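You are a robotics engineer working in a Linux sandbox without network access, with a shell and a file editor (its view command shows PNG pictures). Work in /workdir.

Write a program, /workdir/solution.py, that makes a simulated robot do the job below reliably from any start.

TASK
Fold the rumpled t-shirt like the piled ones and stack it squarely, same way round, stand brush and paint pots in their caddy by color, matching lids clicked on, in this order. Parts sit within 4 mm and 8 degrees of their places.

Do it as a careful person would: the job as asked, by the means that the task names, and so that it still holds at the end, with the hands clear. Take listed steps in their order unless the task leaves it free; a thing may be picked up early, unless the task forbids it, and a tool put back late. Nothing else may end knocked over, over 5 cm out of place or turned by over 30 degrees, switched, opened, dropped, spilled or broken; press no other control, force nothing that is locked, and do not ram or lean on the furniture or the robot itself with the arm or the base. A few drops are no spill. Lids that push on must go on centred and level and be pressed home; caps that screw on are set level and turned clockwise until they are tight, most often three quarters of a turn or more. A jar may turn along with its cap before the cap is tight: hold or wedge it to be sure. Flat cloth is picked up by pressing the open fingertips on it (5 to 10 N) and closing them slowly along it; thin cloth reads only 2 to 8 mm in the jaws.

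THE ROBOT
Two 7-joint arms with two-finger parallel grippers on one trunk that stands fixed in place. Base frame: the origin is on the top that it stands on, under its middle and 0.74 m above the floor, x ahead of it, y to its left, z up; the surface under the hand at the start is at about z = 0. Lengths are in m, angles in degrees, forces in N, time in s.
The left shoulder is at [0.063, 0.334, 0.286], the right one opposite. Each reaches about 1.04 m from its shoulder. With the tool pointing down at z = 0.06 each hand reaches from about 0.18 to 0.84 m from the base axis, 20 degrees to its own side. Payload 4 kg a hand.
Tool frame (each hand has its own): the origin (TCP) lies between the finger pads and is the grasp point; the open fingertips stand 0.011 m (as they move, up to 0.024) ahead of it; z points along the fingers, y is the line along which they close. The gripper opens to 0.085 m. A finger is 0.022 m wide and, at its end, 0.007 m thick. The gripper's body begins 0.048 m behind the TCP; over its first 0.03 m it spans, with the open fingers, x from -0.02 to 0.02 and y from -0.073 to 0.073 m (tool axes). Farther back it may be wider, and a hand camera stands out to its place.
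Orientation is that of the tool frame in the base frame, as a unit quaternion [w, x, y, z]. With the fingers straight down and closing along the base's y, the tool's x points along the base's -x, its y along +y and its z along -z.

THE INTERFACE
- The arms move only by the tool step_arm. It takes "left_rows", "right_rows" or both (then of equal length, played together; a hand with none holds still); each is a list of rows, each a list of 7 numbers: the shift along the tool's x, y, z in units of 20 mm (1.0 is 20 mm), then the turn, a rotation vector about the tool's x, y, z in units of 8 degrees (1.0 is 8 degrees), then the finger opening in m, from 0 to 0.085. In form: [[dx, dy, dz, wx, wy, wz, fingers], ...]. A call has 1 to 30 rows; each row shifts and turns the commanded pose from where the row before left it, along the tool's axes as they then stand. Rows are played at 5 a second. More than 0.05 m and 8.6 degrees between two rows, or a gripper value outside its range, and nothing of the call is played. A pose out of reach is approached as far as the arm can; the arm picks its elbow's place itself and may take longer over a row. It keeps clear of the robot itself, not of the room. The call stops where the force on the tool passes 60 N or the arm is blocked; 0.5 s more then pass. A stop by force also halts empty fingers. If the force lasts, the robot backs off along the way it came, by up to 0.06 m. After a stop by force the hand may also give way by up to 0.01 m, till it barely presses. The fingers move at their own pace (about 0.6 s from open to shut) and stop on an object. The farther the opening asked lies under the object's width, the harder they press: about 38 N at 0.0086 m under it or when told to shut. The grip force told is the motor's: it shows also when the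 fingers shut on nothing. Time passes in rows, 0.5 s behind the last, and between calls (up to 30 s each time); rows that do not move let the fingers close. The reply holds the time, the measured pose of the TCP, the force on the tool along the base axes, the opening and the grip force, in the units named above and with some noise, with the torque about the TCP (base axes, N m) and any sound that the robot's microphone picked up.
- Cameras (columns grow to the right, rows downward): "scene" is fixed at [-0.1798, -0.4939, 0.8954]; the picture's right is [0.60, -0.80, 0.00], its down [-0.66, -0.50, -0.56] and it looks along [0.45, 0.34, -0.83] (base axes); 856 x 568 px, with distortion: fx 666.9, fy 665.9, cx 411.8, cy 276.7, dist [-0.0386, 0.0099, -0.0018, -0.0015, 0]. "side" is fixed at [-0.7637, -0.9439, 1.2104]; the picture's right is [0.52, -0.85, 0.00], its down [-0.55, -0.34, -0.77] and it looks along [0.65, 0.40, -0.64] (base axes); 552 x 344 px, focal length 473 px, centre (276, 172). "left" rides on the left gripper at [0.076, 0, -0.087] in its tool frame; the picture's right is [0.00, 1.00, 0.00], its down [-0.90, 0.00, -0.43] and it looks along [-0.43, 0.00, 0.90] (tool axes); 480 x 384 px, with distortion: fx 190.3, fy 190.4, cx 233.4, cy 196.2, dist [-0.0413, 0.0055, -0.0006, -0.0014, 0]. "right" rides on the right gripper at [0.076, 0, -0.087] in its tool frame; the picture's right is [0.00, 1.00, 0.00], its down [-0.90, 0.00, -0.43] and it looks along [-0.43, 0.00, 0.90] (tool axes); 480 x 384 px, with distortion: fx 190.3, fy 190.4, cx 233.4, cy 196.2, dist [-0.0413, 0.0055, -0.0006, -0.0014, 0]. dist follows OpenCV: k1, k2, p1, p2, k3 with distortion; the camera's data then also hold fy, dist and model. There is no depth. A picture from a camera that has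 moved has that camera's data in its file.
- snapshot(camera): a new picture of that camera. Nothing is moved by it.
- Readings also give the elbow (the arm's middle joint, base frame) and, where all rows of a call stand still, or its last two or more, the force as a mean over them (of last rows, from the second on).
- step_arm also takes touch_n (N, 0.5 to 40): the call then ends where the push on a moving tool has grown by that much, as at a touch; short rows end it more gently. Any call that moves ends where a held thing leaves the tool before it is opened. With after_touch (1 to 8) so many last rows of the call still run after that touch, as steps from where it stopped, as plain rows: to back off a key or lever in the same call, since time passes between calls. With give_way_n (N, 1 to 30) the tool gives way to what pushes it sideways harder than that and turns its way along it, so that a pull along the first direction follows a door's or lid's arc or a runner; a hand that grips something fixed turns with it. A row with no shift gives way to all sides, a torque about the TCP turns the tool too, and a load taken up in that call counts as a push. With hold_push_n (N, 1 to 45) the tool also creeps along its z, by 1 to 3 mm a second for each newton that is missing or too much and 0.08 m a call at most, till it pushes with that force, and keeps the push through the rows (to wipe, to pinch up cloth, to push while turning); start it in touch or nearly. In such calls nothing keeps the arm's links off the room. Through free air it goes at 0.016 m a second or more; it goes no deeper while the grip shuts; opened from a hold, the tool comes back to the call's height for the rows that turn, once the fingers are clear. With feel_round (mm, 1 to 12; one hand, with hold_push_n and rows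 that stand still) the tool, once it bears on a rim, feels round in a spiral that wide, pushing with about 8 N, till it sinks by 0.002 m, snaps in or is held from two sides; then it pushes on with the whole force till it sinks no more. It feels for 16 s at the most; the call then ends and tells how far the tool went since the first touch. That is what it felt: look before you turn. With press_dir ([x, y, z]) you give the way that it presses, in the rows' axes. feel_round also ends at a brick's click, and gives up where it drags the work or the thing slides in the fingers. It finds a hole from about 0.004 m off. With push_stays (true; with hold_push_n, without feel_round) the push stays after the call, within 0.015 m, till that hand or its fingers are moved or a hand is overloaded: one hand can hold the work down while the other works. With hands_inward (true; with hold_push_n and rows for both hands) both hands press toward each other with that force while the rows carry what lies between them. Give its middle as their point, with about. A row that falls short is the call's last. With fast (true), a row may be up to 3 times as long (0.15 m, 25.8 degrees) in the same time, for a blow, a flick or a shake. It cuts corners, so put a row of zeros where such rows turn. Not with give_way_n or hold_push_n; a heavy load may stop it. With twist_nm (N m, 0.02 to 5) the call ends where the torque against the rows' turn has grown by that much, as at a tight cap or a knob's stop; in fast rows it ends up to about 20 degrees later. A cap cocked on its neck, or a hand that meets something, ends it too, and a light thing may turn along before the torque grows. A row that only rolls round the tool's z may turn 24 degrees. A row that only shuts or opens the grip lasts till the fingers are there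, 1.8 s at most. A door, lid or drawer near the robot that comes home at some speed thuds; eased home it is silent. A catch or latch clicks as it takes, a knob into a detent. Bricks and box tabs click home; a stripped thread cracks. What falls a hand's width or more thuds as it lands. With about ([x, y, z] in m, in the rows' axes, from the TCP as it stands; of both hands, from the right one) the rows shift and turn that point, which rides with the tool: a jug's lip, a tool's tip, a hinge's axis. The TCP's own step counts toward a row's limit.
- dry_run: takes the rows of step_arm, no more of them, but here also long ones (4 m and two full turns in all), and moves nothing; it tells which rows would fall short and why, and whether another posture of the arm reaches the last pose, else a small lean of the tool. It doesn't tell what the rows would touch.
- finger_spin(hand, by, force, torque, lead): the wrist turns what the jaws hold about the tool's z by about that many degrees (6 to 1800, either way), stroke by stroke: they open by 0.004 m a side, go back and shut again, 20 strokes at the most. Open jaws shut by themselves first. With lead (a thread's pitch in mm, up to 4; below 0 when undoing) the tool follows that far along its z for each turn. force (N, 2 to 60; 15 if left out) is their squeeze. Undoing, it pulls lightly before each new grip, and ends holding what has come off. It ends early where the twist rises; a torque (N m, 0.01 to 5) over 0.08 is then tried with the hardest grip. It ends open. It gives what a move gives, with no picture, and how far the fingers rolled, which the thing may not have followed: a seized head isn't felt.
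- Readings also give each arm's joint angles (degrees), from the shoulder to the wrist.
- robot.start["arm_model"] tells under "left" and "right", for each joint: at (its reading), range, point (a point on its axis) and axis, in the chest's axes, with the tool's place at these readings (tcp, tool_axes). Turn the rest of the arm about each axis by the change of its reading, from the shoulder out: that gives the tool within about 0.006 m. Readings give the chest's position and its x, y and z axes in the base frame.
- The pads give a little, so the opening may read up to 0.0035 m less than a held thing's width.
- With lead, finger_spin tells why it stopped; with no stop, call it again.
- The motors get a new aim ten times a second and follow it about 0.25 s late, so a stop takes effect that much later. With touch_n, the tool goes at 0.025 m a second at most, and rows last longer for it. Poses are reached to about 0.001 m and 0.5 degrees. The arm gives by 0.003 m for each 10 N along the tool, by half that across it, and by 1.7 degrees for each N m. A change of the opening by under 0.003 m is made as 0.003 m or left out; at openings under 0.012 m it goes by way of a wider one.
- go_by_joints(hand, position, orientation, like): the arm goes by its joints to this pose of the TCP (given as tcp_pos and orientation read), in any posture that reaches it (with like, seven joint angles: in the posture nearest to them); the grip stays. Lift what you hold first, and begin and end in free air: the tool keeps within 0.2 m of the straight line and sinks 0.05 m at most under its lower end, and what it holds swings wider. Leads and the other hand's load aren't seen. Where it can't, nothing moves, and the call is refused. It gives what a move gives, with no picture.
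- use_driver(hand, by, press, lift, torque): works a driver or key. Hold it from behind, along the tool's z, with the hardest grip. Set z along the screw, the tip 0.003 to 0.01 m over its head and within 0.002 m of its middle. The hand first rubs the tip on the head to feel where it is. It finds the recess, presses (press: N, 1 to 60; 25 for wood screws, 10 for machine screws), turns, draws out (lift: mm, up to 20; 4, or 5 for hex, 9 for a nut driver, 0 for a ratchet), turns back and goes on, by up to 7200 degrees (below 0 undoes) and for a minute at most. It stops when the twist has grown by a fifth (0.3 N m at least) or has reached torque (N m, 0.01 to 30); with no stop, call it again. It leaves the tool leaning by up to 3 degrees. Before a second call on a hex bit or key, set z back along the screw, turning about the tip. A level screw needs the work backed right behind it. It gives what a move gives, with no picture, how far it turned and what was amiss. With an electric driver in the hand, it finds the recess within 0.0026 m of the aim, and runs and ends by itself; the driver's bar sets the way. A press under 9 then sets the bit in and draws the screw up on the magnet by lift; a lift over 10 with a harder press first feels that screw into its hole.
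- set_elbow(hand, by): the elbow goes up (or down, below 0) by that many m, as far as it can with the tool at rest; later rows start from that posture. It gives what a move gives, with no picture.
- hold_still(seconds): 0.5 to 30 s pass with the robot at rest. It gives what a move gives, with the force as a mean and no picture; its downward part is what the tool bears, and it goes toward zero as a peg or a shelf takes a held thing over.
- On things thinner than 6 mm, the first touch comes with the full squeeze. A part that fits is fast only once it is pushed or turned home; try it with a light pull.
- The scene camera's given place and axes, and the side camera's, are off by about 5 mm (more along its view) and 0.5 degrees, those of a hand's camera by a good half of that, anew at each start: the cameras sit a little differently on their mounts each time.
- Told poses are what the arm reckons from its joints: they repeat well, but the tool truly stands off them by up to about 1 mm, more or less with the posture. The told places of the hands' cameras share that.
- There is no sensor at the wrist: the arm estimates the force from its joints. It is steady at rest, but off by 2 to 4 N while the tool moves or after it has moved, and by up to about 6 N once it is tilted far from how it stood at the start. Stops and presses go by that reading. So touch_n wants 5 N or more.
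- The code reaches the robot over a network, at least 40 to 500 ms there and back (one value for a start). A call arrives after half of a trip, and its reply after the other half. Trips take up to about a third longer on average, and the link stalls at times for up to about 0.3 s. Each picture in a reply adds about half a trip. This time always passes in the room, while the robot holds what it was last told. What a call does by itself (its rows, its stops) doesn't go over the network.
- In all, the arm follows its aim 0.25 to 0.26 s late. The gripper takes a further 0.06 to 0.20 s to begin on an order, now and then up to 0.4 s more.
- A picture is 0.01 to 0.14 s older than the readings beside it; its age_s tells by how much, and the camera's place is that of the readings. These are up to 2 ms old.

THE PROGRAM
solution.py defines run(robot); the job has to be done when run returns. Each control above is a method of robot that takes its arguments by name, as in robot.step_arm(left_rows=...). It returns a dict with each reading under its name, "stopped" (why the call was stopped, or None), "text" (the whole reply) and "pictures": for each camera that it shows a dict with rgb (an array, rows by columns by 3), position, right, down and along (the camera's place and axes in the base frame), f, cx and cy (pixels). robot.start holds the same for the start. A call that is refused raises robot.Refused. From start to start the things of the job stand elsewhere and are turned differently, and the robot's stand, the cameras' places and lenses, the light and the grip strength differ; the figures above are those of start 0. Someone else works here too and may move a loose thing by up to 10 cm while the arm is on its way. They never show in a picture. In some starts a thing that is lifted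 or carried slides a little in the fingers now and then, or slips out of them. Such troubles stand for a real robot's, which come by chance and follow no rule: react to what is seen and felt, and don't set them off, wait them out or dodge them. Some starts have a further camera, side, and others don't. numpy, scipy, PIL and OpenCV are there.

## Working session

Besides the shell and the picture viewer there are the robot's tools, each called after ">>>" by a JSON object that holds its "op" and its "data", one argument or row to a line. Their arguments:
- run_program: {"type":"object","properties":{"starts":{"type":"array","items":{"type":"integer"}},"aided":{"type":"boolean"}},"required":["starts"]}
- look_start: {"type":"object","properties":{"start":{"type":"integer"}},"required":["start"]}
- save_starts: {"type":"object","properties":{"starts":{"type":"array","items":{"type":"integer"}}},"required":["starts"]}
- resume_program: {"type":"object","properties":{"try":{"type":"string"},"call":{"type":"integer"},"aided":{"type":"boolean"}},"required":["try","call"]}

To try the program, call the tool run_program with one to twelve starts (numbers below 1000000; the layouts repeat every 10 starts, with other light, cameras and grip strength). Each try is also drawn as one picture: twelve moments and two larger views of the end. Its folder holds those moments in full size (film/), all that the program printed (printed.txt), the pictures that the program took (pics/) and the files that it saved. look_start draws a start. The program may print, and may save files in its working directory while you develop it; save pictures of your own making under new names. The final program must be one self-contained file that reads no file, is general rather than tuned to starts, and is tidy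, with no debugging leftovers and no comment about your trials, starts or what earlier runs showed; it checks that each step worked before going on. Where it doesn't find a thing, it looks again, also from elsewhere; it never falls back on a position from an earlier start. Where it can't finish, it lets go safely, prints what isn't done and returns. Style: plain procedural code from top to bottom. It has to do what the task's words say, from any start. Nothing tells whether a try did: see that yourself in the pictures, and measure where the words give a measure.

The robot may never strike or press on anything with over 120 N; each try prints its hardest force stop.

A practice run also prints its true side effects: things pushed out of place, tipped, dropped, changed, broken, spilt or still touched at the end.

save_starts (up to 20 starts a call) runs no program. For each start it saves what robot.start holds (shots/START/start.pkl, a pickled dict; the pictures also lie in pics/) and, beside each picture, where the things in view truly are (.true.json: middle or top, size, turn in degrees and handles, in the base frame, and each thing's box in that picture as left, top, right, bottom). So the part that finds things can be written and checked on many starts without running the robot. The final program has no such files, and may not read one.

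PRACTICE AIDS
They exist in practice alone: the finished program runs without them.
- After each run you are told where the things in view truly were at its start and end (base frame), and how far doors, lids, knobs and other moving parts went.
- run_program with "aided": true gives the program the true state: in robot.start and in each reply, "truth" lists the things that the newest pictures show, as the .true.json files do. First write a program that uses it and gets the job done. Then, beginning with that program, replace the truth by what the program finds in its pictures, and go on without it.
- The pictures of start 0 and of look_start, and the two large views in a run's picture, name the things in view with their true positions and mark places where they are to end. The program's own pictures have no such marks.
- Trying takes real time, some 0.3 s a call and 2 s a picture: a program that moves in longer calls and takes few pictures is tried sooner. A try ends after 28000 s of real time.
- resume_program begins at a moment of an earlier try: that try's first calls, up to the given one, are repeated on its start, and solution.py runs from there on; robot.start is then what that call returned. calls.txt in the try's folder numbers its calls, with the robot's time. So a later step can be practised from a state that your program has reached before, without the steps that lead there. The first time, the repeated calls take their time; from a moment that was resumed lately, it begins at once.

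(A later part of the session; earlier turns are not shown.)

```bash
cd /workdir; cat src/b2_shirt_do.py
```

```text
# ---------------------------------------------------------------- spreading the shirt

WORK_MIDDLE = 0.33
SLACK_SPAN = 0.41
SIDE = {"left": -1, "right": 1}
HANG_HEIGHT, CLEAR_HEIGHT, LAID_HEIGHT = 0.42, 0.12, 0.032


def spot(aside, back):
    """A place on the table, so far to the right of the free part's middle and back from the wall."""
    distance, ahead = job["wall"]
    return turned((distance - back, -WORK_MIDDLE - aside), ahead)


def aside_of(place):
    return (place - spot(0, 0)) @ toward(job["wall"][1] - 90)


def yaw_near(hand, point, wanted):
    """The yaw nearest to the wanted one that the wrist can take at a point."""
    out = bearing(hand, point)
    return np.clip(wanted, out + 18, out + 342)


def find_wall():
    for place, yaw in (((0.38, 0.0), 135), ((0.36, 0.08), 90), ((0.42, 0.04), 45)):
        move("left", way(place, z=0.33, yaw=yaw))
        job["wall"] = wall_in(look("left"))
        if job["wall"] is not None:
            return
    raise RuntimeError("the table's far edge is not to be seen")


def park(hand):
    """A pose beside the free part of the table, out of the other arm's way."""
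    place = spot(0.25, 0.4) if hand == "right" else spot(-0.35, 0.18)
    return way(place, z=0.3, yaw=bearing(hand, place) + 180, lean=(0, 0))


def cloth_view(around):
    low = {hand: way(z=CLEAR_HEIGHT) for hand in HANDS if pose_of(hand)[2] < CLEAR_HEIGHT - 0.01}
    view = view_pose("left", around, 0.4, job["wall"][1], 0.17)
    gap = view[:2] - SHOULDER["right"][:2]
    view[:2] += toward(heading(gap)) * max(0.21 - length(gap), 0)
    view[6] = OPEN
    if not play(*[low] * bool(low), {"left": view, "right": park("right")}):
        move("right", park("right"))
        move("left", view)
    picture = look("left")
    for hand in HANDS:
        raise_elbow(hand)
    return picture


def see_shirt(first=None):
    """Look for the shirt from above till all of it shows."""
    ahead = job["wall"][1]
    for around in (spot(-0.02, 0.29) if first is None else first, spot(-0.1, 0.45), spot(0.05, 0.4), spot(-0.2, 0.25)):
        for _ in range(3):
            pieces = [piece for piece in pieces_in(cloth_view(around), around, 0.004)
                      if aside_of(piece["points"].mean(0)) > -0.41]
            if not pieces:
                break
            shirt = max(pieces, key=lambda piece: len(piece["points"]))
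            if shirt["whole"]:
                return shirt
            around = (farthest(shirt["points"], ahead) + farthest(shirt["points"], ahead + 180)) / 2
            around -= toward(ahead - 90) * (aside_of(around) + 0.05)
    raise RuntimeError("the shirt is not to be seen")


def holds_cloth(hand):
    return job["opening"][hand] == 0 and opening_of(hand) > 0.001


def at_fingertips(point, yaw, lean, opening):
    """The pose that has the fingertips' lowest edge at a point."""
    axes = tool_axes(way(yaw=yaw, lean=lean))
    place = point + [0, 0, 0.011 * abs(axes[2, 0]) + opening / 2 * abs(axes[2, 1])] - axes[:, 2] * tip_ahead(opening)
    return way(place, yaw=yaw, lean=lean, opening=opening)


def pinch(places, yaws, opening=0.03, leans=None, ground=0.0):
    """Press the open fingertips on the cloth and close them along it. Tells whether all hands hold it."""
    leans = {hand: reach_lean(hand, at_height(places[hand], ground + 0.025)) + (leans[hand] if leans else 0)
             for hand in places}

    def stage(hands, opening, z, **more):
        return dict({hand: at_fingertips(at_height(places[hand], ground + z), yaws[hand], leans[hand], opening)
                     for hand in hands}, **more)

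    empty, approach = list(places), [0.09, 0.015]
    for depth in (0.001, 0.0025):
        if not empty or not play(*[stage(empty, opening, z) for z in approach]):
            break
        play(stage(empty, opening, -depth, stride=0.007), stage(empty, 0, -depth))
        empty, approach = [hand for hand in places if not holds_cloth(hand)], [0.02] * 3
    return not empty


def release(hands, brushing=(), onward=(0, 0)):
    """Open the fingers and lift the hands. An edge that was turned over curls back unless it is brushed onward."""
    now = {hand: pose_of(hand) for hand in hands}
    play(*[{hand: way(opening=0.03) for hand in hands}] * 2, {hand: way(z=now[hand][2] + 0.004) for hand in hands},
         dict({hand: way(now[hand][:2] + onward) for hand in brushing}, stride=0.012),
         {hand: way(z=max(now[hand][2] + 0.06, CLEAR_HEIGHT)) for hand in hands})


def hang_and_lay(places, outward, stretch=False, brushing=()):
    """Lift the shirt by two places, let it hang free and draw it out over the table.

    Outward is toward the wall, else it goes toward the robot. Tells whether that worked.
    """
    ahead = job["wall"][1]
    places = dict(zip(HANDS, sorted(places, key=lambda place: -place @ toward(ahead + 70))))
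    line = places["right"] - places["left"]
    yaws = {hand: yaw_near(hand, places[hand], wrap(heading(line) + 180, ahead + 90)) for hand in HANDS}

    def stage(span, back, z, **more):
        spots = {hand: at_height(spot(SIDE[hand] * span / 2, back), z) for hand in HANDS}
        return dict({hand: way(spots[hand], yaw=ahead + 90, lean=reach_lean(hand, spots[hand])) for hand in HANDS}, **more)

    span = min(length(line) - 0.002, SLACK_SPAN)
    if pinch(places, yaws) and play(stage(span, 0.29, HANG_HEIGHT)):
        for _ in range(2 * stretch):
            if span < SLACK_SPAN:
                taut = not play(stage(SLACK_SPAN, 0.29, HANG_HEIGHT, stride=0.005), touch_n=5.5)
                span = length((pose_of("left") - pose_of("right"))[:2]) - 0.02 if taut else SLACK_SPAN
        drop = 0.3 if span > 0.36 else 0.375
        first, last = (0.115 + drop, 0.115) if outward else (0.08, 0.08 + drop)
        path = [(first, HANG_HEIGHT), (first, drop + 0.01), (last, LAID_HEIGHT)]
        if all(map(holds_cloth, HANDS)) and play(*[stage(span, back, z) for back, z in path]):
            release(HANDS, brushing, 0.035 * toward(ahead))
            return True
    lay_down()
    return False


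def lay_down():
    """Let go of the cloth, but not from a height: what hangs is trailed across the table by one hand."""
    holding = [hand for hand in HANDS if holds_cloth(hand) and pose_of(hand)[2] > CLEAR_HEIGHT][:1]
    others = [hand for hand in HANDS if hand not in holding and job["opening"][hand] < OPEN]
    if others:
        release(others)
    for hand in holding:
        other = HANDS[hand == "left"]
        go_to(other, park(other))
        place = at_height(spot(-0.03 - 0.1 * SIDE[hand], 0.28), HANG_HEIGHT)
        go_to(hand, way(place, yaw=yaw_near(hand, place, pose_of(hand)[3]), lean=reach_lean(hand, place)))
        move(hand, way(spot(0.2 * SIDE[hand] - 0.03, 0.28), z=LAID_HEIGHT, lean=(0, 0)))
        release([hand])


def go_to(hand, goal):
    """Go to a pose at height. To or from the pile, the way leads through the gap between the mast and the left arm.

    The left arm then goes by its joints: rows would swing its elbow toward the wall.
    """
    now = pose_of(hand)
    if hand == "right" and now[0] < 0.12:
        move(hand, way((0.14, 0.12), z=max(now[2], 0.25), lean=(0, 0)))
    if hand == "left" and min(now[0], goal[0]) < 0.02:
        angles = [bearing(hand, now), bearing(hand, goal)]
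        for angle in angles if abs(angles[1] - angles[0]) > 30 else angles[1:]:
            pose = way(SHOULDER[hand][:2] + 0.22 * toward(angle), z=max(now[2], 0.28), yaw=angle + 90, lean=(0, 0))
            go_by_joints(hand, pose, [-angle, -10, 0, 122, 0, 68, 90])
    return move(hand, goal)


def hang_by_one(place, ground=0.0):
    """Lift the shirt by one place and trail it across the free part of the table."""
    yaw = bearing("left", place) + 90
    go_to("left", way(place, z=0.25, yaw=yaw, lean=reach_lean("left", at_height(place, 0.25))))
    hung = pinch({"left": place}, {"left": yaw}, ground=ground) and move("left", way(z=0.35))
    lay_down()
    return hung


def hang_by_tips(points, tips, outward):
    """Hang the shirt up by two tips, or by one where both hands have no room. Tells whether that worked."""
    places = [inside(points, tip, 0.012) for tip in tips]
    rightmost = max(places, key=aside_of)
    if length(places[0] - places[1]) < 0.16 or aside_of(rightmost) < -0.23:
        return hang_by_one(rightmost)
    return hang_and_lay(places, outward, stretch=True)


def spread_shirt():
    """Hang the shirt up and lay it down till it lies flat on its face, its hem toward the wall.

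    The end that hangs free falls open, so it is the next to be held. Returns the shirt's own axes, and the shirt.
    """
    ahead = job["wall"][1]
    held, outward, misses, leeway = None, False, 0, 0.0
    for attempt in range(36):
        shirt = see_shirt()
        points = shirt["points"]
        likeness, angle, corners = hem_of(points)
        frame = frame_of(points, angle, corners)
        along, across = in_frame(points, frame).T
        askew = abs(wrap(frame[1] - ahead - 180))
        has_hem = likeness > 0.9 and area(points) > 0.06
        is_open = held == "hem" and has_hem and askew < 12 and np.ptp(along) > 0.33
        tips = end_tips(points, ahead + 180 * outward)
        if is_open and area(shirt["print"]) > 0.001:
            held, hung = "side", hang_and_lay(from_frame([[0.015, 0.13], [0.31, 0.13]], frame), True)
        elif is_open and np.ptp(along) > 0.365 - leeway and min(across.max(), -across.min()) > 0.165 - leeway:
            return frame, shirt
        elif misses > 1:
            held, hung = None, hang_by_one(inside(points, farthest(points, ahead + 130 * misses), 0.015))
        elif has_hem and held != "hem":
            places = [inside(points, corner, 0.017) for corner in corners]
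            held, outward, hung = "hem", True, hang_and_lay(places, True, brushing=HANDS if askew > 45 else ())
        elif held and attempt % 9 and length(tips[0] - tips[1]) > 0.16:
            held, outward, hung = "end", not outward, hang_by_tips(points, tips, not outward)
        else:
            held, outward, hung = "tips", False, hang_by_tips(points, farthest_tips(points), False)
        held, misses, leeway = held if hung else None, 0 if hung else misses + 1, leeway + 0.004 * is_open
    raise RuntimeError("the shirt does not come to lie flat")


# ---------------------------------------------------------------- folding and stacking the shirt

FOLDED = np.array([0.197, 0.176])
PILE_TOP = 0.04
CREASE_SPAN, CARRY_HEIGHT = 0.12, 0.25
HALF = 0.03, 0.026, HANDS


def fold_over(starts, ends, yaws, thickness, brushing, leans=None):
    """Pinch the cloth, carry it over in an arc and let go."""
    arc = []
    for angle in np.linspace(0, 180, 13)[1:]:
        arc.append({})
        for hand, start in starts.items():
            level, rise = toward(angle) * [-0.5, 0.36] + [0.5, 0]
            place = at_height(start + (ends[hand] - start) * level,
                              length(ends[hand] - start) * rise + thickness * angle / 180)
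            lean = reach_lean(hand, place + [0, 0, 0.025]) + (leans[hand] if leans else 0)
            arc[-1][hand] = at_fingertips(place, yaws[hand], lean, 0)
    folded = pinch(starts, yaws, leans=leans) and play(*arc)
    release(starts, brushing if folded else (), 0.032 * toward(heading(ends["left"] - starts["left"])))


def fold_side(frame, shirt, side):
    """Fold in all that lies beyond the folded width on one side. Returns the shirt as it then lies."""
    edge = FOLDED[1] / 2
    for _ in range(4):
        points = in_frame(shirt["points"], frame) * [1, side]
        beyond = points[points[:, 1] > edge + 0.012]
        if area(beyond) < 0.0003:
            break
        tips = [farthest(beyond, 135), farthest(beyond[beyond[:, 0] > beyond[:, 0].mean()], 80)]
        if length(tips[0] - tips[1]) < 0.18:
            tips = [farthest(beyond, 90)]
        tips = [inside(points, tip, 0.014) for tip in tips]
        starts, ends = {}, {}
        for hand, (along, across) in zip(HANDS, tips):
            inward = min(2 * edge + 0.012 - across, max(across - 0.074, 0.04))
            starts[hand], ends[hand] = from_frame([[along, across * side], [along, inward * side]], frame)
        yaw = wrap(frame[1], job["wall"][1], 180)
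        fold_over(starts, ends, {"left": yaw, "right": yaw + 180}, 0.012, ["left"] if tips[0][0] < 0.15 else [])
        shirt = see_shirt(from_frame([SHIRT_LENGTH / 2, 0], frame))
    return shirt


def is_oblong(shirt, frame, size, tolerance):
    """Whether the shirt fills an oblong of about that length and width in its own axes."""
    extent = size_of(shirt, frame)
    return (abs(extent - size) < tolerance).all() and area(shirt["points"]) > 0.83 * extent.prod()


def fold_half(frame, shirt):
    """Fold the strip's hem up to just short of its collar. Returns the shirt as it then lies."""
    points = in_frame(shirt["points"], frame)
    crease = points[:, 0].max() - FOLDED[0]
    hem = points[points[:, 0] < points[:, 0].min() + 0.06, 1]
    rightward = wrap(frame[1], job["wall"][1], 180) - 90
    starts, ends = {}, {}
    for hand in HANDS:
        across = (hem.min() + hem.max()) / 2 + 0.06 * SIDE[hand] * toward(rightward) @ toward(frame[1] + 90)
        along = points[np.argsort(abs(points[:, 1] - across))[:800], 0].min() + 0.013
        starts[hand] = from_frame([along, across], frame)
        ends[hand] = from_frame([2 * crease - along - HALF[0], across], frame)
    fold_over(starts, ends, dict.fromkeys(HANDS, rightward + 180), HALF[1], HALF[2],
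              {hand: -14 * SIDE[hand] * toward(rightward) for hand in HANDS})
    return see_shirt(from_frame([crease + FOLDED[0] / 2, 0], frame))


def pile_view(around, z):
    view = view_pose("left", around, 0.28, bearing("left", around) + 90, 0.26)
    view[6] = OPEN
    go_to("left", view)
    return pieces_in(look("left"), around, z)


def see_pile():
    """Look for the pile beside the left arm till all of it shows."""
    for around in np.array([[-0.13, 0.15], [-0.2, 0.1], [-0.16, 0.25]]):
        for _ in range(3):
            pieces = [piece for piece in pile_view(around, PILE_TOP - 0.008)
                      if area(piece["points"]) > 0.01 and len(piece["print"])]
            if not pieces:
                break
            pile = min(pieces, key=lambda piece: length(piece["points"].mean(0) - around))
            if pile["whole"] and length(pile["points"].mean(0) - around) < 0.04:
                return pile
            around = pile["points"].mean(0)
    raise RuntimeError("the pile is not to be seen")


def on_crease(middle, angle, z, left_room=0.21):
    """Both hands' poses with the fingertips on the folded shirt's crease, its face toward a heading.

    The wrists lean apart, away from the left shoulder, and the right one stays in front of the mast.
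    """
    shoulder, stage, apart = SHOULDER["left"][:2], {}, 0.08
    for hand in HANDS[::-1]:
        outward = toward(angle - 90) * SIDE[hand]
        tip = middle + outward * CREASE_SPAN / 2
        wrist = tip + outward * apart
        room = np.interp(length(tip - shoulder), [0.075, 0.11], [0.29, left_room if hand == "left" else 0.21])
        while length(wrist - shoulder) < room:
            wrist = wrist - toward(angle) * 0.005
        if hand == "right" and wrist[0] < 0.08:
            wrist = np.maximum(wrist, [-0.07, 0.11])
        apart = max(apart, 0.14 - (wrist - tip) @ outward)
        lean = toward(heading(tip - wrist)) * np.degrees(np.arcsin(length(tip - wrist) / (WRIST_TO_TCP + tip_ahead(0))))
        stage[hand] = at_fingertips(at_height(tip, z), angle + (270 if hand == "right" else -84), lean, 0)
    return stage


def pinch_crease(frame, shirt):
    """Take the folded shirt's crease in both hands and raise it about its collar end, till it hangs free."""
    points = in_frame(shirt["points"], frame)
    edge = points[points[:, 0] < points[:, 0].min() + 0.04, 1]
    across = (edge.min() + edge.max()) / 2
    ends = [points[abs(points[:, 1] - across - side * CREASE_SPAN / 2) < 0.015, 0].min() + 0.014 for side in (-1, 1)]
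    middle = from_frame([np.mean(ends), across], frame)
    angle = wrap(frame[1] + 180 - np.degrees((ends[1] - ends[0]) / CREASE_SPAN))
    right = toward(angle - 90)
    arc = [on_crease(middle - toward(angle) * 0.14 * (1 - level), angle, 0.005 + 0.18 * rise)
           for level, rise in toward(np.arange(15, 91, 15))]
    return (pinch({hand: middle + right * SIDE[hand] * CREASE_SPAN / 2 for hand in HANDS},
                  {"left": angle - 84, "right": angle + 270}, 0.04, {hand: -14 * SIDE[hand] * right for hand in HANDS})
            and play(*arc, on_crease(middle - toward(angle) * 0.14, angle, CARRY_HEIGHT), stride=0.025))


def draw_onto_pile(pile_frame, folded_length):
    """Let the hanging shirt down beyond the pile's collar edge and draw it over that edge, face up."""
    angle = pile_frame[1]
    base = in_frame(SHOULDER["left"][:2], pile_frame)
    first = np.clip(base[0] - np.sqrt(max(0.095 ** 2 - (abs(base[1]) - CREASE_SPAN / 2) ** 2, 0)), 0.116, 0.135)
    last = 0.019 - folded_length / 2
    path = [(first, CARRY_HEIGHT), (first, 0.205), (0.085, 0.19), (0.035, 0.165), (-0.005, 0.12), (-0.035, 0.075),
            (last, 0.065), (last, PILE_TOP + 0.012)]
    gap = [on_crease(np.array([0.13, 0.07]), 45, CARRY_HEIGHT),
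           on_crease(np.array([0.02, 0.16]), (45 + angle) / 2, CARRY_HEIGHT)]
    lay = [on_crease(from_frame([along, 0], pile_frame), angle, z, 0.28) for along, z in path]
    if not (play(*gap, lay[0], stride=0.025) and play(*lay[1:], stride=0.018)):
        return False
    brush = [on_crease(from_frame([last - onward, 0], pile_frame), angle, PILE_TOP + z, 0.28)
             for onward, z in [(0, 0.012), (0, 0.012), (0, 0.024), (0.032, 0.024), (0.025, 0.09)]]
    for stage in brush + lay[:3] + gap:
        for hand in HANDS:
            stage[hand][6] = 0.035
    play(*brush[:4], dict(brush[4], stride=0.04), dict(lay[2], stride=0.04), stride=0.012)
    return move("right", *[stage["right"] for stage in gap[::-1]], park("right"))


def lies_well(pile):
    """Whether the shirt shows smooth on the pile, its print up and its edges near the pile's."""
    pile_frame = frame_of_pile(pile)
    stack = max(pile_view(pile_frame[0], PILE_TOP + 0.012), key=lambda piece: len(piece["points"]))
    outline, creases = (in_frame(stack[part], pile_frame) for part in ("points", "creases"))
    return (0.7 < area(stack["print"]) / area(pile["print"]) < 1.6 and (abs(outline) < FOLDED / 2 + 0.019).all()
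            and area(creases[creases[:, 0] < 0.03]) < 0.0004)


def fetch_back(pile):
    """Bring the shirt back to the free part of the table from the hand, from the pile or from beside it."""
    holding = [hand for hand in HANDS if holds_cloth(hand)]
    if holding:
        play({hand: way(z=CARRY_HEIGHT) for hand in holding})
    lay_down()
    if holding:
        return
    go_to("right", park("right"))
    pile_frame = frame_of_pile(pile)
    for around in (pile_frame[0], SHOULDER["left"][:2] + 0.2 * toward(-80), spot(-0.13, 0.3)):
        points = np.concatenate([piece["points"] for piece in pile_view(around, 0.02)] + [np.zeros((0, 2))])
        loose = points[(abs(in_frame(points, pile_frame)) > FOLDED / 2 + 0.035).any(1)]
        if area(loose) > 0.003:
            return hang_by_one(loose[length(loose - loose.mean(0)).argmin()])
    hang_by_one(pile_frame[0], PILE_TOP)


def fold_shirt():
    find_wall()
    for attempt in range(5):
        frame, shirt = spread_shirt()
        for side in (1, -1):
            shirt = fold_side(frame, shirt, side)
        frame = squared(shirt["points"], frame[1])
        for _ in range(3):
            if is_oblong(shirt, frame, [SHIRT_LENGTH - 0.01, FOLDED[1]], [0.03, 0.022]):
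                shirt = fold_half(frame, shirt)
        if not is_oblong(shirt, frame, FOLDED, 0.022):
            continue
        pile = see_pile()
        go_to("left", park("left"))
        shirt = see_shirt(shirt["points"].mean(0))
        if pinch_crease(frame, shirt) and draw_onto_pile(frame_of_pile(pile), size_of(shirt, frame)[0]) and lies_well(pile):
            return
        if attempt < 4:
            fetch_back(pile)
    raise RuntimeError("the shirt does not come to lie neatly on the pile")
```

```bash
cd /workdir; cat src/b1_shirt_see.py; cat src/z_run.py
```

```text
# ---------------------------------------------------------------- seeing the shirt

CLOTH_PITCH = 0.0025
HEM_WIDTH, SHIRT_LENGTH = 0.29, 0.395


def wall_in(picture):
    """The table's edge at the wall ahead, as (distance, heading), or None."""
    places = np.stack(np.meshgrid(np.arange(0.34, 0.8, 0.002), np.arange(-0.5, 0.1, 0.01), indexing="ij"), -1)
    edges = []
    for angle in range(15, 76):
        light = np.log(sample(picture, at_height(turned(places, angle), 0)).mean(2) + 12)
        drop = np.nan_to_num(np.minimum(light[:-6] - light[6:], 0.4)).mean(1)
        edges.append((drop.max(), places[drop.argmax() + 3, 0, 0], angle))
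    return max(edges)[1:] if max(edges)[0] > 0.09 else None


def pieces_in(picture, around, z):
    """The pieces of shirt cloth near a place.

    Each has the points that it covers at height z, those of its print, those that lie in the
    shade of a crease, and whether all of it is in view.
    """
    points = grid(around, 0.4, CLOTH_PITCH)
    tints = tint(sample(picture, at_height(points, z)))
    unseen = ndimage.binary_dilation(np.isnan(tints[..., 0]), iterations=3, border_value=1)
    tints = np.nan_to_num(tints - np.nanmedian(tints, (0, 1)))
    purple = (tints[..., 1] > 0.25) & (tints[..., 0] > 0.08)
    orange = (tints[..., 0] > 0.4) & (tints[..., 1] < -0.25)
    creased = ndimage.median_filter(tints[..., 2], 11) - ndimage.uniform_filter(tints[..., 2], 2) > 0.05
    labels, count = ndimage.label(ndimage.binary_closing(ndimage.binary_opening(purple)))
    pieces = []
    for blob in (labels == k + 1 for k in range(count)):
        if blob.sum() * CLOTH_PITCH ** 2 > 0.002:
            hull = cv2.convexHull(cv2.findNonZero(blob.astype(np.uint8)))
            printed = ndimage.binary_dilation(cv2.fillConvexPoly(np.zeros(blob.shape), hull, 1), iterations=2) & orange
            whole = ndimage.binary_fill_holes(blob | ndimage.binary_closing(blob | printed, iterations=2))
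            pieces.append({"points": points[whole], "print": points[printed & whole], "whole": not unseen[whole].any(),
                           "creases": points[creased & ndimage.binary_erosion(blob, iterations=3)]})
    return pieces


def area(points):
    return len(points) * CLOTH_PITCH ** 2


def farthest(points, angle):
    """The point that lies farthest toward a heading."""
    along = points @ toward(angle)
    return points[along > along.max() - CLOTH_PITCH].mean(0)


def inside(points, tip, by):
    """The place that lies a little way into the cloth from a tip of it."""
    inward = points[length(points - tip) < 0.04].mean(0) - tip
    return tip + by * inward / length(inward)


def corners_of(points):
    """The outline's corners, sharpest first, each with its angle."""
    hull = cv2.convexHull(points.astype(np.float32))[:, 0].astype(float)
    angles = [360 * area(points[length(points - tip) < 0.035]) / (np.pi * 0.035 ** 2) for tip in hull]
    corners = []
    for angle, tip in sorted(zip(angles, hull), key=lambda corner: corner[0]):
        if all(length(tip - other) > 0.05 for other, _ in corners):
            corners.append((tip, angle))
    return corners


def farthest_tips(points):
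    """The two corners that lie farthest apart."""
    tips = [tip for tip, _ in corners_of(points)]
    return max(itertools.combinations(tips, 2), key=lambda pair: length(pair[0] - pair[1]))


def end_tips(points, angle):
    """The two outer corners of the end that lies toward a heading; sharp ones are preferred."""
    corners = corners_of(points)
    return [max(corners, key=lambda corner: corner[0] @ toward(angle + side) - 0.0012 * max(corner[1], 80))[0]
            for side in (50, -50)]


def hem_of(points):
    """The end of the outline that is most like a flat hem: (likeness, heading into the shirt, its two corners)."""
    depth, ends = 0.1, []
    for angle in np.arange(0, 360, 1.5):
        along, across = turned(points, -angle).T
        along = along - np.partition(along, 40)[40]
        strip = across[along < depth]
        middle = np.median(strip)
        shared = area(strip[abs(strip - middle) < HEM_WIDTH / 2])
        ends.append((shared / (area(strip) + HEM_WIDTH * depth - shared), angle))
    likeness, angle = max(ends)
    along = points @ toward(angle)
    strip = points[along < along.min() + depth]
    return likeness, angle, [farthest(strip, angle + 135), farthest(strip, angle - 135)]


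def frame_of(points, angle, corners):
    """The flat shirt's own axes: the middle of its hem, and the heading from there to its collar."""
    along = points @ toward(angle)
    hem = np.mean(corners, 0)
    return hem, heading(points[along > along.max() - 0.025].mean(0) - hem)


def in_frame(points, frame):
    return turned(points - frame[0], -frame[1])


def from_frame(points, frame):
    return frame[0] + turned(points, frame[1])


def squared(points, near):
    """The middle of an oblong of cloth, and the heading of its sides that lies nearest to a given one."""
    middle, _, angle = cv2.minAreaRect(points.astype(np.float32))
    return np.array(middle), wrap(angle, near, 90)


def size_of(piece, frame):
    return np.ptp(in_frame(piece["points"], frame), axis=0)


def frame_of_pile(pile):
    """A folded shirt's middle and the heading toward its collar. The print is at the other end."""
    return squared(pile["points"], heading(pile["points"].mean(0) - pile["print"].mean(0)))


# ---------------------------------------------------------------- the whole job

def clear_hands():
    """Set down what a hand still holds, open the fingers and lift the hands clear."""
    for hand in HANDS:
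        if opening_of(hand) > job["opening"][hand] + 0.001:
            move(hand, way(z=LAID_HEIGHT), stride=0.005, touch_n=6)
            move(hand, way(opening=min(opening_of(hand) + 0.02, OPEN)))
        move(hand, way(z=max(pose_of(hand)[2], 0.2)), way(opening=OPEN))


def run(robot):
    job.update({"robot": robot, "readings": dict(robot.start), "sounds": [],
                "opening": dict.fromkeys(HANDS, OPEN), "mount": dict.fromkeys(HANDS, np.zeros(6)),
                "wall": None, "caddy": None, "labels": None, "seated": [], "last seen": {}})
    steps = [("fold the shirt and stack it", fold_shirt),
             ("stand the brush and the pots in the caddy", fill_caddy),
             ("click the lids on", close_pots)]
    while steps:
        try:
            steps[0][1]()
        except (RuntimeError, robot.Refused) as trouble:
            print(f"Stopped: {trouble}. Not done: {'; '.join(name for name, _ in steps)}.")
            break
        steps.pop(0)
    clear_hands()
```

```bash
cd /workdir; cat src/c_paint_see.py
```

```text
# ---------------------------------------------------------------- seeing the paint things

BOARD_TOP, CADDY_TOP = 0.006, 0.03
HEIGHT = {"brush": 0.072, "pot": 0.044, "lid": 0.012, "hole": 0.0}
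RADIUS = {"brush": 0.009, "pot": 0.02, "lid": 0.0235}
SEEN_RADIUS = {"pot": 0.0192, "lid": 0.0228, "hole": 0.021}
SEAT = {"brush": 0.01, "pot": 0.012, "lid": 0.049, "hole": CADDY_TOP}
# In the caddy's own axes: three holes for pots, each with a colour label beside it, then the brush's.
CADDY_HALF = np.array([0.106, 0.032])
HOLES = np.array([[-0.0757, 0.006], [-0.0199, 0.006], [0.0359, 0.006], [0.0859, 0.006]])
HOLE_RADII = (0.021, 0.021, 0.021, 0.01)
BRUSH_HOLE = 3
LABEL_ASIDE = np.array([0, -0.0295])


def fit_circle(picture, middle, radius, kind, reach=0.004):
    """Fit a level circle to a "pot"'s rim, a "hole" or a "lid"'s outline: middle, radius, share that fits."""
    middle = np.array(middle, float)
    spokes = at_height(toward(np.arange(0, 360, 6)), 0)
    design = spokes + [0, 0, 1]
    # Where a lid's side faces the camera, its outline is its lower edge.
    lower = np.outer(spokes @ (picture["position"] - middle) > radius, [0, 0, HEIGHT["lid"] * (kind == "lid")])
    pixel = length(picture["position"] - middle) / picture["f"]
    for span in (reach, 2.5 * pixel, 2 * pixel):
        offsets = np.arange(-span - 3 * pixel, span + 3 * pixel, 0.1 * pixel)
        colours = sample(picture, (middle - lower)[:, None] + spokes[:, None] * (radius + offsets)[:, None])
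        seen = ndimage.minimum_filter1d(np.isfinite(colours).all((1, 2)), 3, mode="wrap")
        colours = ndimage.convolve1d(np.nan_to_num(colours), [0.25, 0.5, 0.25], axis=0, mode="wrap")
        if kind == "pot":
            response = -ndimage.gaussian_filter1d(colours[..., 2], 7, order=2) * 50
        elif kind == "hole":
            response = ndimage.gaussian_filter1d(colours[..., 0], 5, order=1) * 10
        else:
            response = length(ndimage.gaussian_filter1d(tint(colours), 8, axis=1, order=1)) * 1000
        found = offsets[30:-30][response[:, 30:-30].argmax(1)]
        strength = np.maximum(response[:, 30:-30].max(1), 0) * seen
        trust = np.minimum(strength / max(np.median(strength), 3), 1)
        weight = trust
        for scale in (2, 1, 0.5, 0.4, 0.4):
            change = np.linalg.lstsq(design * weight[:, None], found * weight, rcond=None)[0]
            miss = found - design @ change
            weight = trust / (1 + (miss / pixel / scale) ** 2)
        middle[:2] += change[:2]
        radius += change[2]
    return middle, radius, np.mean((abs(miss) < 0.6 * pixel) & (trust > 0.3))


def ring(image, radius):
    """For each pixel, the values at 24 places round it."""
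    shifts = np.round(toward(np.arange(0, 360, 15)) * radius).astype(int)
    return np.stack([np.roll(image, tuple(shift), (0, 1)) for shift in shifts])


def mostly(values):
    """The level that three quarters of the values round a ring reach."""
    return np.sort(np.nan_to_num(values, nan=-9), 0)[len(values) // 4]


def peaks(score, least, apart):
    """Indices of the local maxima over least, best first."""
    score = np.nan_to_num(score, nan=-np.inf)
    places = np.argwhere((score == ndimage.maximum_filter(score, apart)) & (score > least))
    return sorted(map(tuple, places), key=lambda place: -score[place])


def patch_colour(picture, points):
    """The colour of a patch, from the part with the least glare."""
    colours = sample(picture, points).reshape(-1, 3)
    return np.median(colours[np.argsort(colours.min(1))[:len(colours) // 3]], 0)


def discs_in(picture, around, kind, foot):
    """Open pots, lids or holes near a place, best first: (middle of the top, colour)."""
    pitch, wanted, top = 0.00125, SEEN_RADIUS[kind], foot + HEIGHT[kind]
    points = at_height(grid(around, 0.18, pitch), top)
    colours = sample(picture, points)
    if np.isnan(colours).all():
        return []
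    if kind == "pot":
        blue = np.log(colours[..., 2] + 12)
        inner, rim, outer = (ring(blue, (wanted + step) / pitch) for step in (-0.004, 0, 0.004))
        # Glare pales the paint inside the rim, and the bare table outside it is as white as the rim.
        outer = np.minimum(outer, np.nanpercentile(blue, 85) - 0.55)
        score = mostly(np.minimum(rim - inner + 0.15, rim - outer) + 0.2 * (rim - inner)) - 0.1
    elif kind == "hole":
        red = np.log(colours[..., 0] + 12)
        inner, outer = (ring(red, (wanted + step) / pitch) for step in (-0.002, 0.002))
        score = mostly(outer - inner)
    else:
        tints = tint(smooth(colours))
        inner, outer = (ring(tints, (wanted + step) / pitch) for step in (-0.004, 0.004))
        score = mostly(length(outer - inner)) - np.median(length(inner - tints), 0)
    found = []
    for place in peaks(score, 0.05, 25)[:14]:
        middle, radius, share = fit_circle(picture, points[place], wanted, kind)
        colour = patch_colour(picture, at_height(grid(middle, 0.011, 0.002), top))
        if share > 0.45 and abs(radius / wanted - 1) < 0.09 and np.isfinite(colour).all():
            found.append((middle, colour))
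    return found


def brush_in(picture, around, foot):
    """The middle of the top of the standing brush's red handle, or None."""
    points = at_height(grid(around, 0.18, 0.001), foot + HEIGHT["brush"] - 0.016)
    tints = tint(smooth(sample(picture, points)))
    red = (tints[..., 0] > 0.6) & (tints[..., 0] + tints[..., 1] > 0.35)
    labels, count = ndimage.label(ndimage.binary_opening(red, iterations=4))
    unseen = ndimage.binary_dilation(np.isnan(tints[..., 0]), iterations=3)
    blobs = [blob for blob in (labels == k + 1 for k in range(count))
             if 150 < blob.sum() < 1000 and not unseen[blob].any()]
    if not blobs:
        return None
    return points[max(blobs, key=lambda blob: tints[blob, 0].mean())].mean(0) + [0, 0, 0.016]


def slide_in(picture, kind, top):
    """How far a held pot or brush has slid down from where its top was, by the edges of its top."""
    slides = np.arange(-0.003, 0.021, 0.0005)
    away = heading(top - picture["position"])

    def tints(angle, inset):
        edge = top[:2] + toward(angle + np.arange(-20, 21, 5)) * (RADIUS[kind] - inset)
        return tint(sample(picture, np.array([at_height(edge, top[2] - slide) for slide in slides]), True).mean(1))

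    if kind == "brush":
        step = (tints(away, 0.002) - tints(away, -0.002))[:, 0]
    else:
        step = sum((tints(angle, 0.001) - tints(angle, 0.005))[:, 1:] @ [1, 2.5] for angle in (away, away + 180))
    return slides[np.nan_to_num(step).argmax()]


def holes_of(caddy):
    return at_height(caddy[0] + turned(HOLES, caddy[1]), CADDY_TOP)


def holes_in(picture, caddy):
    """The caddy's empty holes that show clearly, by their number."""
    fits = [fit_circle(picture, hole, radius, "hole", 0.006) for hole, radius in zip(holes_of(caddy), HOLE_RADII)]
    return {number: middle for number, (middle, radius, share) in enumerate(fits)
            if share > 0.65 and abs(radius - HOLE_RADII[number]) < 0.0014}


def label_colours(picture, caddy):
    patch = grid((0, 0), 0.012, 0.002) * [1, 0.15] + LABEL_ASIDE
    return np.array([patch_colour(picture, at_height(caddy[0] + turned(hole + patch, caddy[1]), CADDY_TOP))
                     for hole in HOLES[:3]])


def labels_show(picture, caddy):
    """Whether a label shows where the caddy would have it, once the labels are known."""
    return job["labels"] is None or (length(tint(label_colours(picture, caddy)) - tint(job["labels"])) < 0.25).any()


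def caddy_in(picture, around, last):
    """Find the caddy by its row of three: its (middle, heading) and what shows in each place.

    Its brush hole tells which way round it stands; once that is filled, its last heading does.
    """
    discs = []
    for kind in ("pot", "lid", "hole"):
        for top, colour in discs_in(picture, around, kind, SEAT[kind]):
            if all(length(project(picture, top) - project(picture, other[1])) > 12 for other in discs):
                discs.append((kind, top, colour))
    rows = []
    for row in itertools.permutations(discs, 3):
        places = np.array([top[:2] for _, top, _ in row])
        angle = heading(places[2] - places[0])
        caddy = (places - turned(HOLES[:3], angle)).mean(0), angle
        miss = length(holes_of(caddy)[:3, :2] - places).max()
        if miss < 0.0045 and (BRUSH_HOLE in holes_in(picture, caddy) if last is None
                              else abs(wrap(angle - last[1])) < 90 and labels_show(picture, caddy)):
            rows.append((miss, caddy, row))
    return min(rows, key=lambda each: each[0])[1:] if rows else (None, None)
```

```bash
cd /workdir; cat src/d_paint_do.py
```

```text
# ---------------------------------------------------------------- brush, pots and lids

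PAINT_HAND = "right"
CLOSE_VIEW, CADDY_VIEW, WIDE_VIEW = 0.135, 0.17, 0.25
GRIP_DEPTH = {"brush": 0.022, "pot": 0.017, "lid": 0.0105}


def paint_yaw(point):
    """A yaw that keeps the camera on the arm's side and the fingers beside the caddy's row."""
    if job["caddy"] is None:
        return bearing(PAINT_HAND, point) + 250
    out = bearing(PAINT_HAND, job["caddy"][0])
    along = wrap(job["caddy"][1], out + 275, 180)
    return min(np.clip(out + 310, along - 20, along + 20), bearing(PAINT_HAND, point) + 338)


def paint_view(target, z, yaw=None, slant=0.15):
    yaw = paint_yaw(target) if yaw is None else yaw
    rise = [way(z=CLOSE_VIEW)] if pose_of(PAINT_HAND)[2] < CLOSE_VIEW - 0.01 else []
    move(PAINT_HAND, *rise, view_pose(PAINT_HAND, target, z, yaw, slant))
    return look(PAINT_HAND)


def search_places(first):
    """Where to look: at first, then round it on the sides that face the robot."""
    steps = ((0, 0), (-0.02, 0.12), (-0.04, -0.12), (-0.12, 0.0), (-0.05, 0.24), (-0.12, -0.2))
    return [first[:2] + turned(step, bearing(PAINT_HAND, first)) for step in steps]


def middle_label(caddy):
    return caddy[0] + turned(HOLES[1] + LABEL_ASIDE, caddy[1])


def find_caddy():
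    """Look for the caddy till it shows from close above. Returns what is in its three pot holes."""
    last = job["caddy"]
    first = SHOULDER[PAINT_HAND][:2] + 0.33 * toward(-15) if last is None else last[0]
    tries = [] if last is None else [(middle_label(last), CADDY_VIEW)]
    for around, z in tries + [(place, WIDE_VIEW) for place in search_places(first)]:
        for _ in range(3):
            caddy, contents = caddy_in(paint_view(around, z), around, last)
            if caddy is None:
                break
            if z < WIDE_VIEW and length(middle_label(caddy) - around) < 0.025:
                job["caddy"] = caddy
                return contents
            around, z = middle_label(caddy), CADDY_VIEW
    raise RuntimeError("the caddy is not to be seen")


def calibrate_camera():
    """Find how the hand's camera sits on its mount, from views of the caddy's holes at three yaws."""
    for _ in range(3):
        find_caddy()
        middle, angle = job["caddy"]
        pictures = [paint_view(middle, 0.16, paint_yaw(middle) - turn) for turn in (200, 100, 0)]
        marks = [(view, number, project(picture, hole)) for view, picture in enumerate(pictures)
                 for number, hole in holes_in(picture, job["caddy"]).items()]

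        def misses(guess):
            holes = holes_of((guess[6:8], np.degrees(guess[8])))
            cameras = [corrected(picture, guess) for picture in pictures]
            pixels = [project(cameras[view], holes[number]) - pixel for view, number, pixel in marks]
            return np.r_[np.ravel(pixels) / 0.3, guess[:3] / 0.003, guess[3:6] / 0.005]

        fit = least_squares(misses, np.r_[np.zeros(6), middle, np.radians(angle)], x_scale=0.001, loss="soft_l1")
        if len({view for view, _, _ in marks}) > 1 and np.sqrt(np.mean(fit.fun ** 2)) < 2:
            job["mount"][PAINT_HAND] = job["mount"][PAINT_HAND] + fit.x[:6]
            job["caddy"] = fit.x[6:8], np.degrees(fit.x[8])
            job["labels"] = label_colours(corrected(pictures[1], fit.x), job["caddy"])
            if len(marks) >= 8 and np.isfinite(job["labels"]).all():
                return
    raise RuntimeError("the caddy's holes and labels cannot be made out")


def hole_for(colour):
    """The number of the hole whose label has the nearest hue. Glare only adds grey, and shade only scales."""
    hues = [label - label.mean() for label in job["labels"]]
    return int(np.argmin([distance_to_line(colour - colour.mean(), 0.55 * hue, 1.2 * hue) for hue in hues]))


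def note_loose_things(picture, around):
    """Remember where the things that are not yet in the caddy show. Returns them as (kind, hole number)."""
    found = [(("brush", BRUSH_HOLE), top) for top in [brush_in(picture, around, BOARD_TOP)] if top is not None]
    taken = list(project(picture, at_height(holes_of(job["caddy"]), SEAT["pot"] + HEIGHT["pot"])))
    for kind in ("pot", "lid"):
        for top, colour in discs_in(picture, around, kind, BOARD_TOP):
            if length(np.array(taken) - project(picture, top)).min() > 12:
                found.append(((kind, hole_for(colour)), top))
                taken.append(project(picture, top))
    found = {thing: top for thing, top in reversed(found) if thing not in job["seated"]
             and (abs(turned(top[:2] - job["caddy"][0], -job["caddy"][1])) > CADDY_HALF).any()}
    job["last seen"].update(found)
    return found


def find_thing(kind, number):
    """Look for a loose thing till it shows from close above. Returns the middle of its top."""
    tries = [(job["last seen"][kind, number], CLOSE_VIEW)] if (kind, number) in job["last seen"] else []
    beside_caddy = job["caddy"][0] + turned((0, -0.11), job["caddy"][1])
    for around, z in tries + [(place, WIDE_VIEW) for place in search_places(beside_caddy)]:
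        for _ in range(4):
            top = note_loose_things(paint_view(around, z), around).get((kind, number))
            if top is None:
                break
            if z < WIDE_VIEW and length(top[:2] - around[:2]) < (0.004 if kind == "brush" else 0.015):
                return top
            around, z = top, CLOSE_VIEW
    raise RuntimeError(f"a {kind} is not to be seen")


def grip_yaw(top, kind):
    """The yaw that leaves the fingers most room among the neighbours."""
    neighbours = [(other[:2], RADIUS[each]) for (each, _), other in job["last seen"].items()
                  if (each != "lid" or kind == "lid") and length(other[:2] - top[:2]) > 0.025]
    neighbours += [(hole[:2], 0.034) for hole in holes_of(job["caddy"])]
    usual = paint_yaw(top)

    def merit(yaw):
        side = toward(yaw + 90) * (RADIUS[kind] + 0.02)
        room = min(distance_to_line(other, top[:2] - side, top[:2] + side) - radius for other, radius in neighbours)
        return min(room, 0.012) - 1e-5 * abs(yaw - usual)

    return max([usual, *(bearing(PAINT_HAND, top) + np.arange(170, 341, 5))], key=merit)


def holding(kind):
    return abs(opening_of(PAINT_HAND) + 0.001 - 2 * RADIUS[kind]) < 0.004


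def let_go(kind):
    move(PAINT_HAND, way(opening=2 * RADIUS[kind] + 0.011))
    move(PAINT_HAND, way(z=max(pose_of(PAINT_HAND)[2] + 0.02, CLOSE_VIEW)))


def take(kind, number):
    """Grip a loose thing by its top. Returns where its top is in the tool's axes, or None."""
    top = find_thing(kind, number)
    yaw = grip_yaw(top, kind)
    lean = reach_lean(PAINT_HAND, top, yaw)
    axes = tool_axes(way(yaw=yaw, lean=lean))
    place = top - axes[:, 2] * tip_ahead(2 * RADIUS[kind]) + [0, 0, 0.011 * abs(axes[2, 0]) - GRIP_DEPTH[kind]]
    move(PAINT_HAND, way(place[:2], yaw=yaw, lean=lean, opening=2 * RADIUS[kind] + 0.016),
         way(z=place[2] + GRIP_DEPTH[kind] + 0.008))
    if not move(PAINT_HAND, way(place), stride=0.005, touch_n=9):
        move(PAINT_HAND, way(z=CLOSE_VIEW))
        return None
    move(PAINT_HAND, way(place, opening=0))
    if not holding(kind):
        let_go(kind)
        return None
    now = pose_of(PAINT_HAND)
    return (top - now[:3]) @ tool_axes(now) * [1, 0, 1]


def carry(kind, number, held, target):
    """Bring the held thing, level and just over what stands on its way, to a little above target."""
    now = pose_of(PAINT_HAND)
    yaw = paint_yaw(target)
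    lean = turned(now[4:6], yaw - now[3])
    to_foot = tool_axes(way(yaw=yaw, lean=lean)) @ held - [0, 0, HEIGHT[kind]]
    place = target - to_foot
    tops = [top[2] for thing, top in job["last seen"].items() if thing != (kind, number)
            and distance_to_line(top[:2], now[:2], place[:2]) < RADIUS[thing[0]] + RADIUS[kind] + 0.013]
    over = max(CADDY_TOP, target[2], *tops) + GRIP_DEPTH[kind] + 0.003 - to_foot[2]
    return (move(PAINT_HAND, way(z=max(over, now[2] + 0.02)), way(place[:2], yaw=yaw, lean=lean), stride=0.025)
            and move(PAINT_HAND, way(place + [0, 0, GRIP_DEPTH[kind]]), stride=0.02) and holding(kind))


def foot_height(kind, held):
    now = pose_of(PAINT_HAND)
    return now[2] + (tool_axes(now) @ held)[2] - HEIGHT[kind]


def after_slide(kind, held):
    """Where the held thing's top is in the tool's axes by now."""
    now = pose_of(PAINT_HAND)
    axes = tool_axes(now)
    return held - axes[2] * slide_in(look(PAINT_HAND), kind, now[:3] + axes @ held)


def lower(by):
    move(PAINT_HAND, way(z=pose_of(PAINT_HAND)[2] - by), stride=0.004, touch_n=7)


def put_back(kind, number, held):
    """Stand the held thing where it was taken from, to take it anew."""
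    if holding(kind) and carry(kind, number, held, at_height(job["last seen"][kind, number], BOARD_TOP + 0.005)):
        lower(GRIP_DEPTH[kind] + 0.018)
    let_go(kind)


def target_for(kind, number):
    """The middle of the hole that a thing goes in, or of the rim that a lid goes on; None if it is covered."""
    hole = holes_of(job["caddy"])[number]
    picture = paint_view(hole, CLOSE_VIEW, slant=0.25 if number == BRUSH_HOLE else 0.15)
    if kind != "lid":
        return holes_in(picture, job["caddy"]).get(number)
    rims = [top for top, _ in discs_in(picture, hole, "pot", SEAT["pot"]) if length(top[:2] - hole[:2]) < 0.008]
    return rims[0] if rims else None


def is_seated(kind, number):
    """Whether the thing is seen at its place in the caddy."""
    contents = find_caddy()
    if kind != "brush":
        return contents[number][0] == kind and hole_for(contents[number][2]) == number
    hole = holes_of(job["caddy"])[number]
    top = brush_in(paint_view(hole, CLOSE_VIEW + 0.02, slant=0.25), hole, SEAT[kind])
    return top is not None and length(top[:2] - hole[:2]) < 0.008


def note_seated(kind, number):
    job["seated"].append((kind, number))
    job["last seen"][kind, number] = at_height(holes_of(job["caddy"])[number], SEAT[kind] + HEIGHT[kind])


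def stand_in_caddy(kind, number):
    for _ in range(6):
        target = target_for(kind, number)
        held = None if target is None else take(kind, number)
        if held is not None:
            if carry(kind, number, held, target):
                lower(GRIP_DEPTH[kind] + 0.028)
                held = after_slide(kind, held)
            if foot_height(kind, held) > CADDY_TOP - 0.008:
                put_back(kind, number, held)
            else:
                let_go(kind)
        if is_seated(kind, number):
            return note_seated(kind, number)
    raise RuntimeError(f"a {kind} does not go into its hole")


def snapped():
    return any("snap" in sound or "click" in sound for sound in job["sounds"])


def press_lid(number):
    """Press a lid that lies on its pot home with the shut fingertips. Tells whether it is down."""
    hole = holes_of(job["caddy"])[number]
    home = SEAT["lid"] + HEIGHT["lid"] + tip_ahead(0)
    move(PAINT_HAND, way(hole[:2], yaw=paint_yaw(hole), lean=(0, 0), opening=0), way(z=home + 0.018))
    lower(0.022)
    push(PAINT_HAND, 36, 2.5)
    down = snapped() or abs(pose_of(PAINT_HAND)[2] - home) < 0.002
    move(PAINT_HAND, way(z=CLOSE_VIEW), way(opening=OPEN))
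    return down


def click_lid_on(number):
    for _ in range(6):
        target = target_for("lid", number)
        held = None if target is None else take("lid", number)
        job["sounds"].clear()
        if held is not None:
            if carry("lid", number, held, target):
                lower(GRIP_DEPTH["lid"] + 0.012)
                if holding("lid") and foot_height("lid", held) > SEAT["lid"] - 0.001:
                    push(PAINT_HAND, 28, 2)
                if holding("lid") and not snapped() and foot_height("lid", held) > SEAT["lid"] + 0.002:
                    push(PAINT_HAND, 30, 1, feel_round=3)
            if not snapped() and abs(foot_height("lid", held) - SEAT["lid"]) > 0.004:
                put_back("lid", number, held)
            else:
                let_go("lid")
        if is_seated("lid", number) and (snapped() or press_lid(number)):
            return note_seated("lid", number)
    raise RuntimeError("a lid does not click on")


def fill_caddy():
    calibrate_camera()
    stand_in_caddy("brush", BRUSH_HOLE)
    for number in range(3):
        stand_in_caddy("pot", number)


def close_pots():
    for number in range(3):
        click_lid_on(number)
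```

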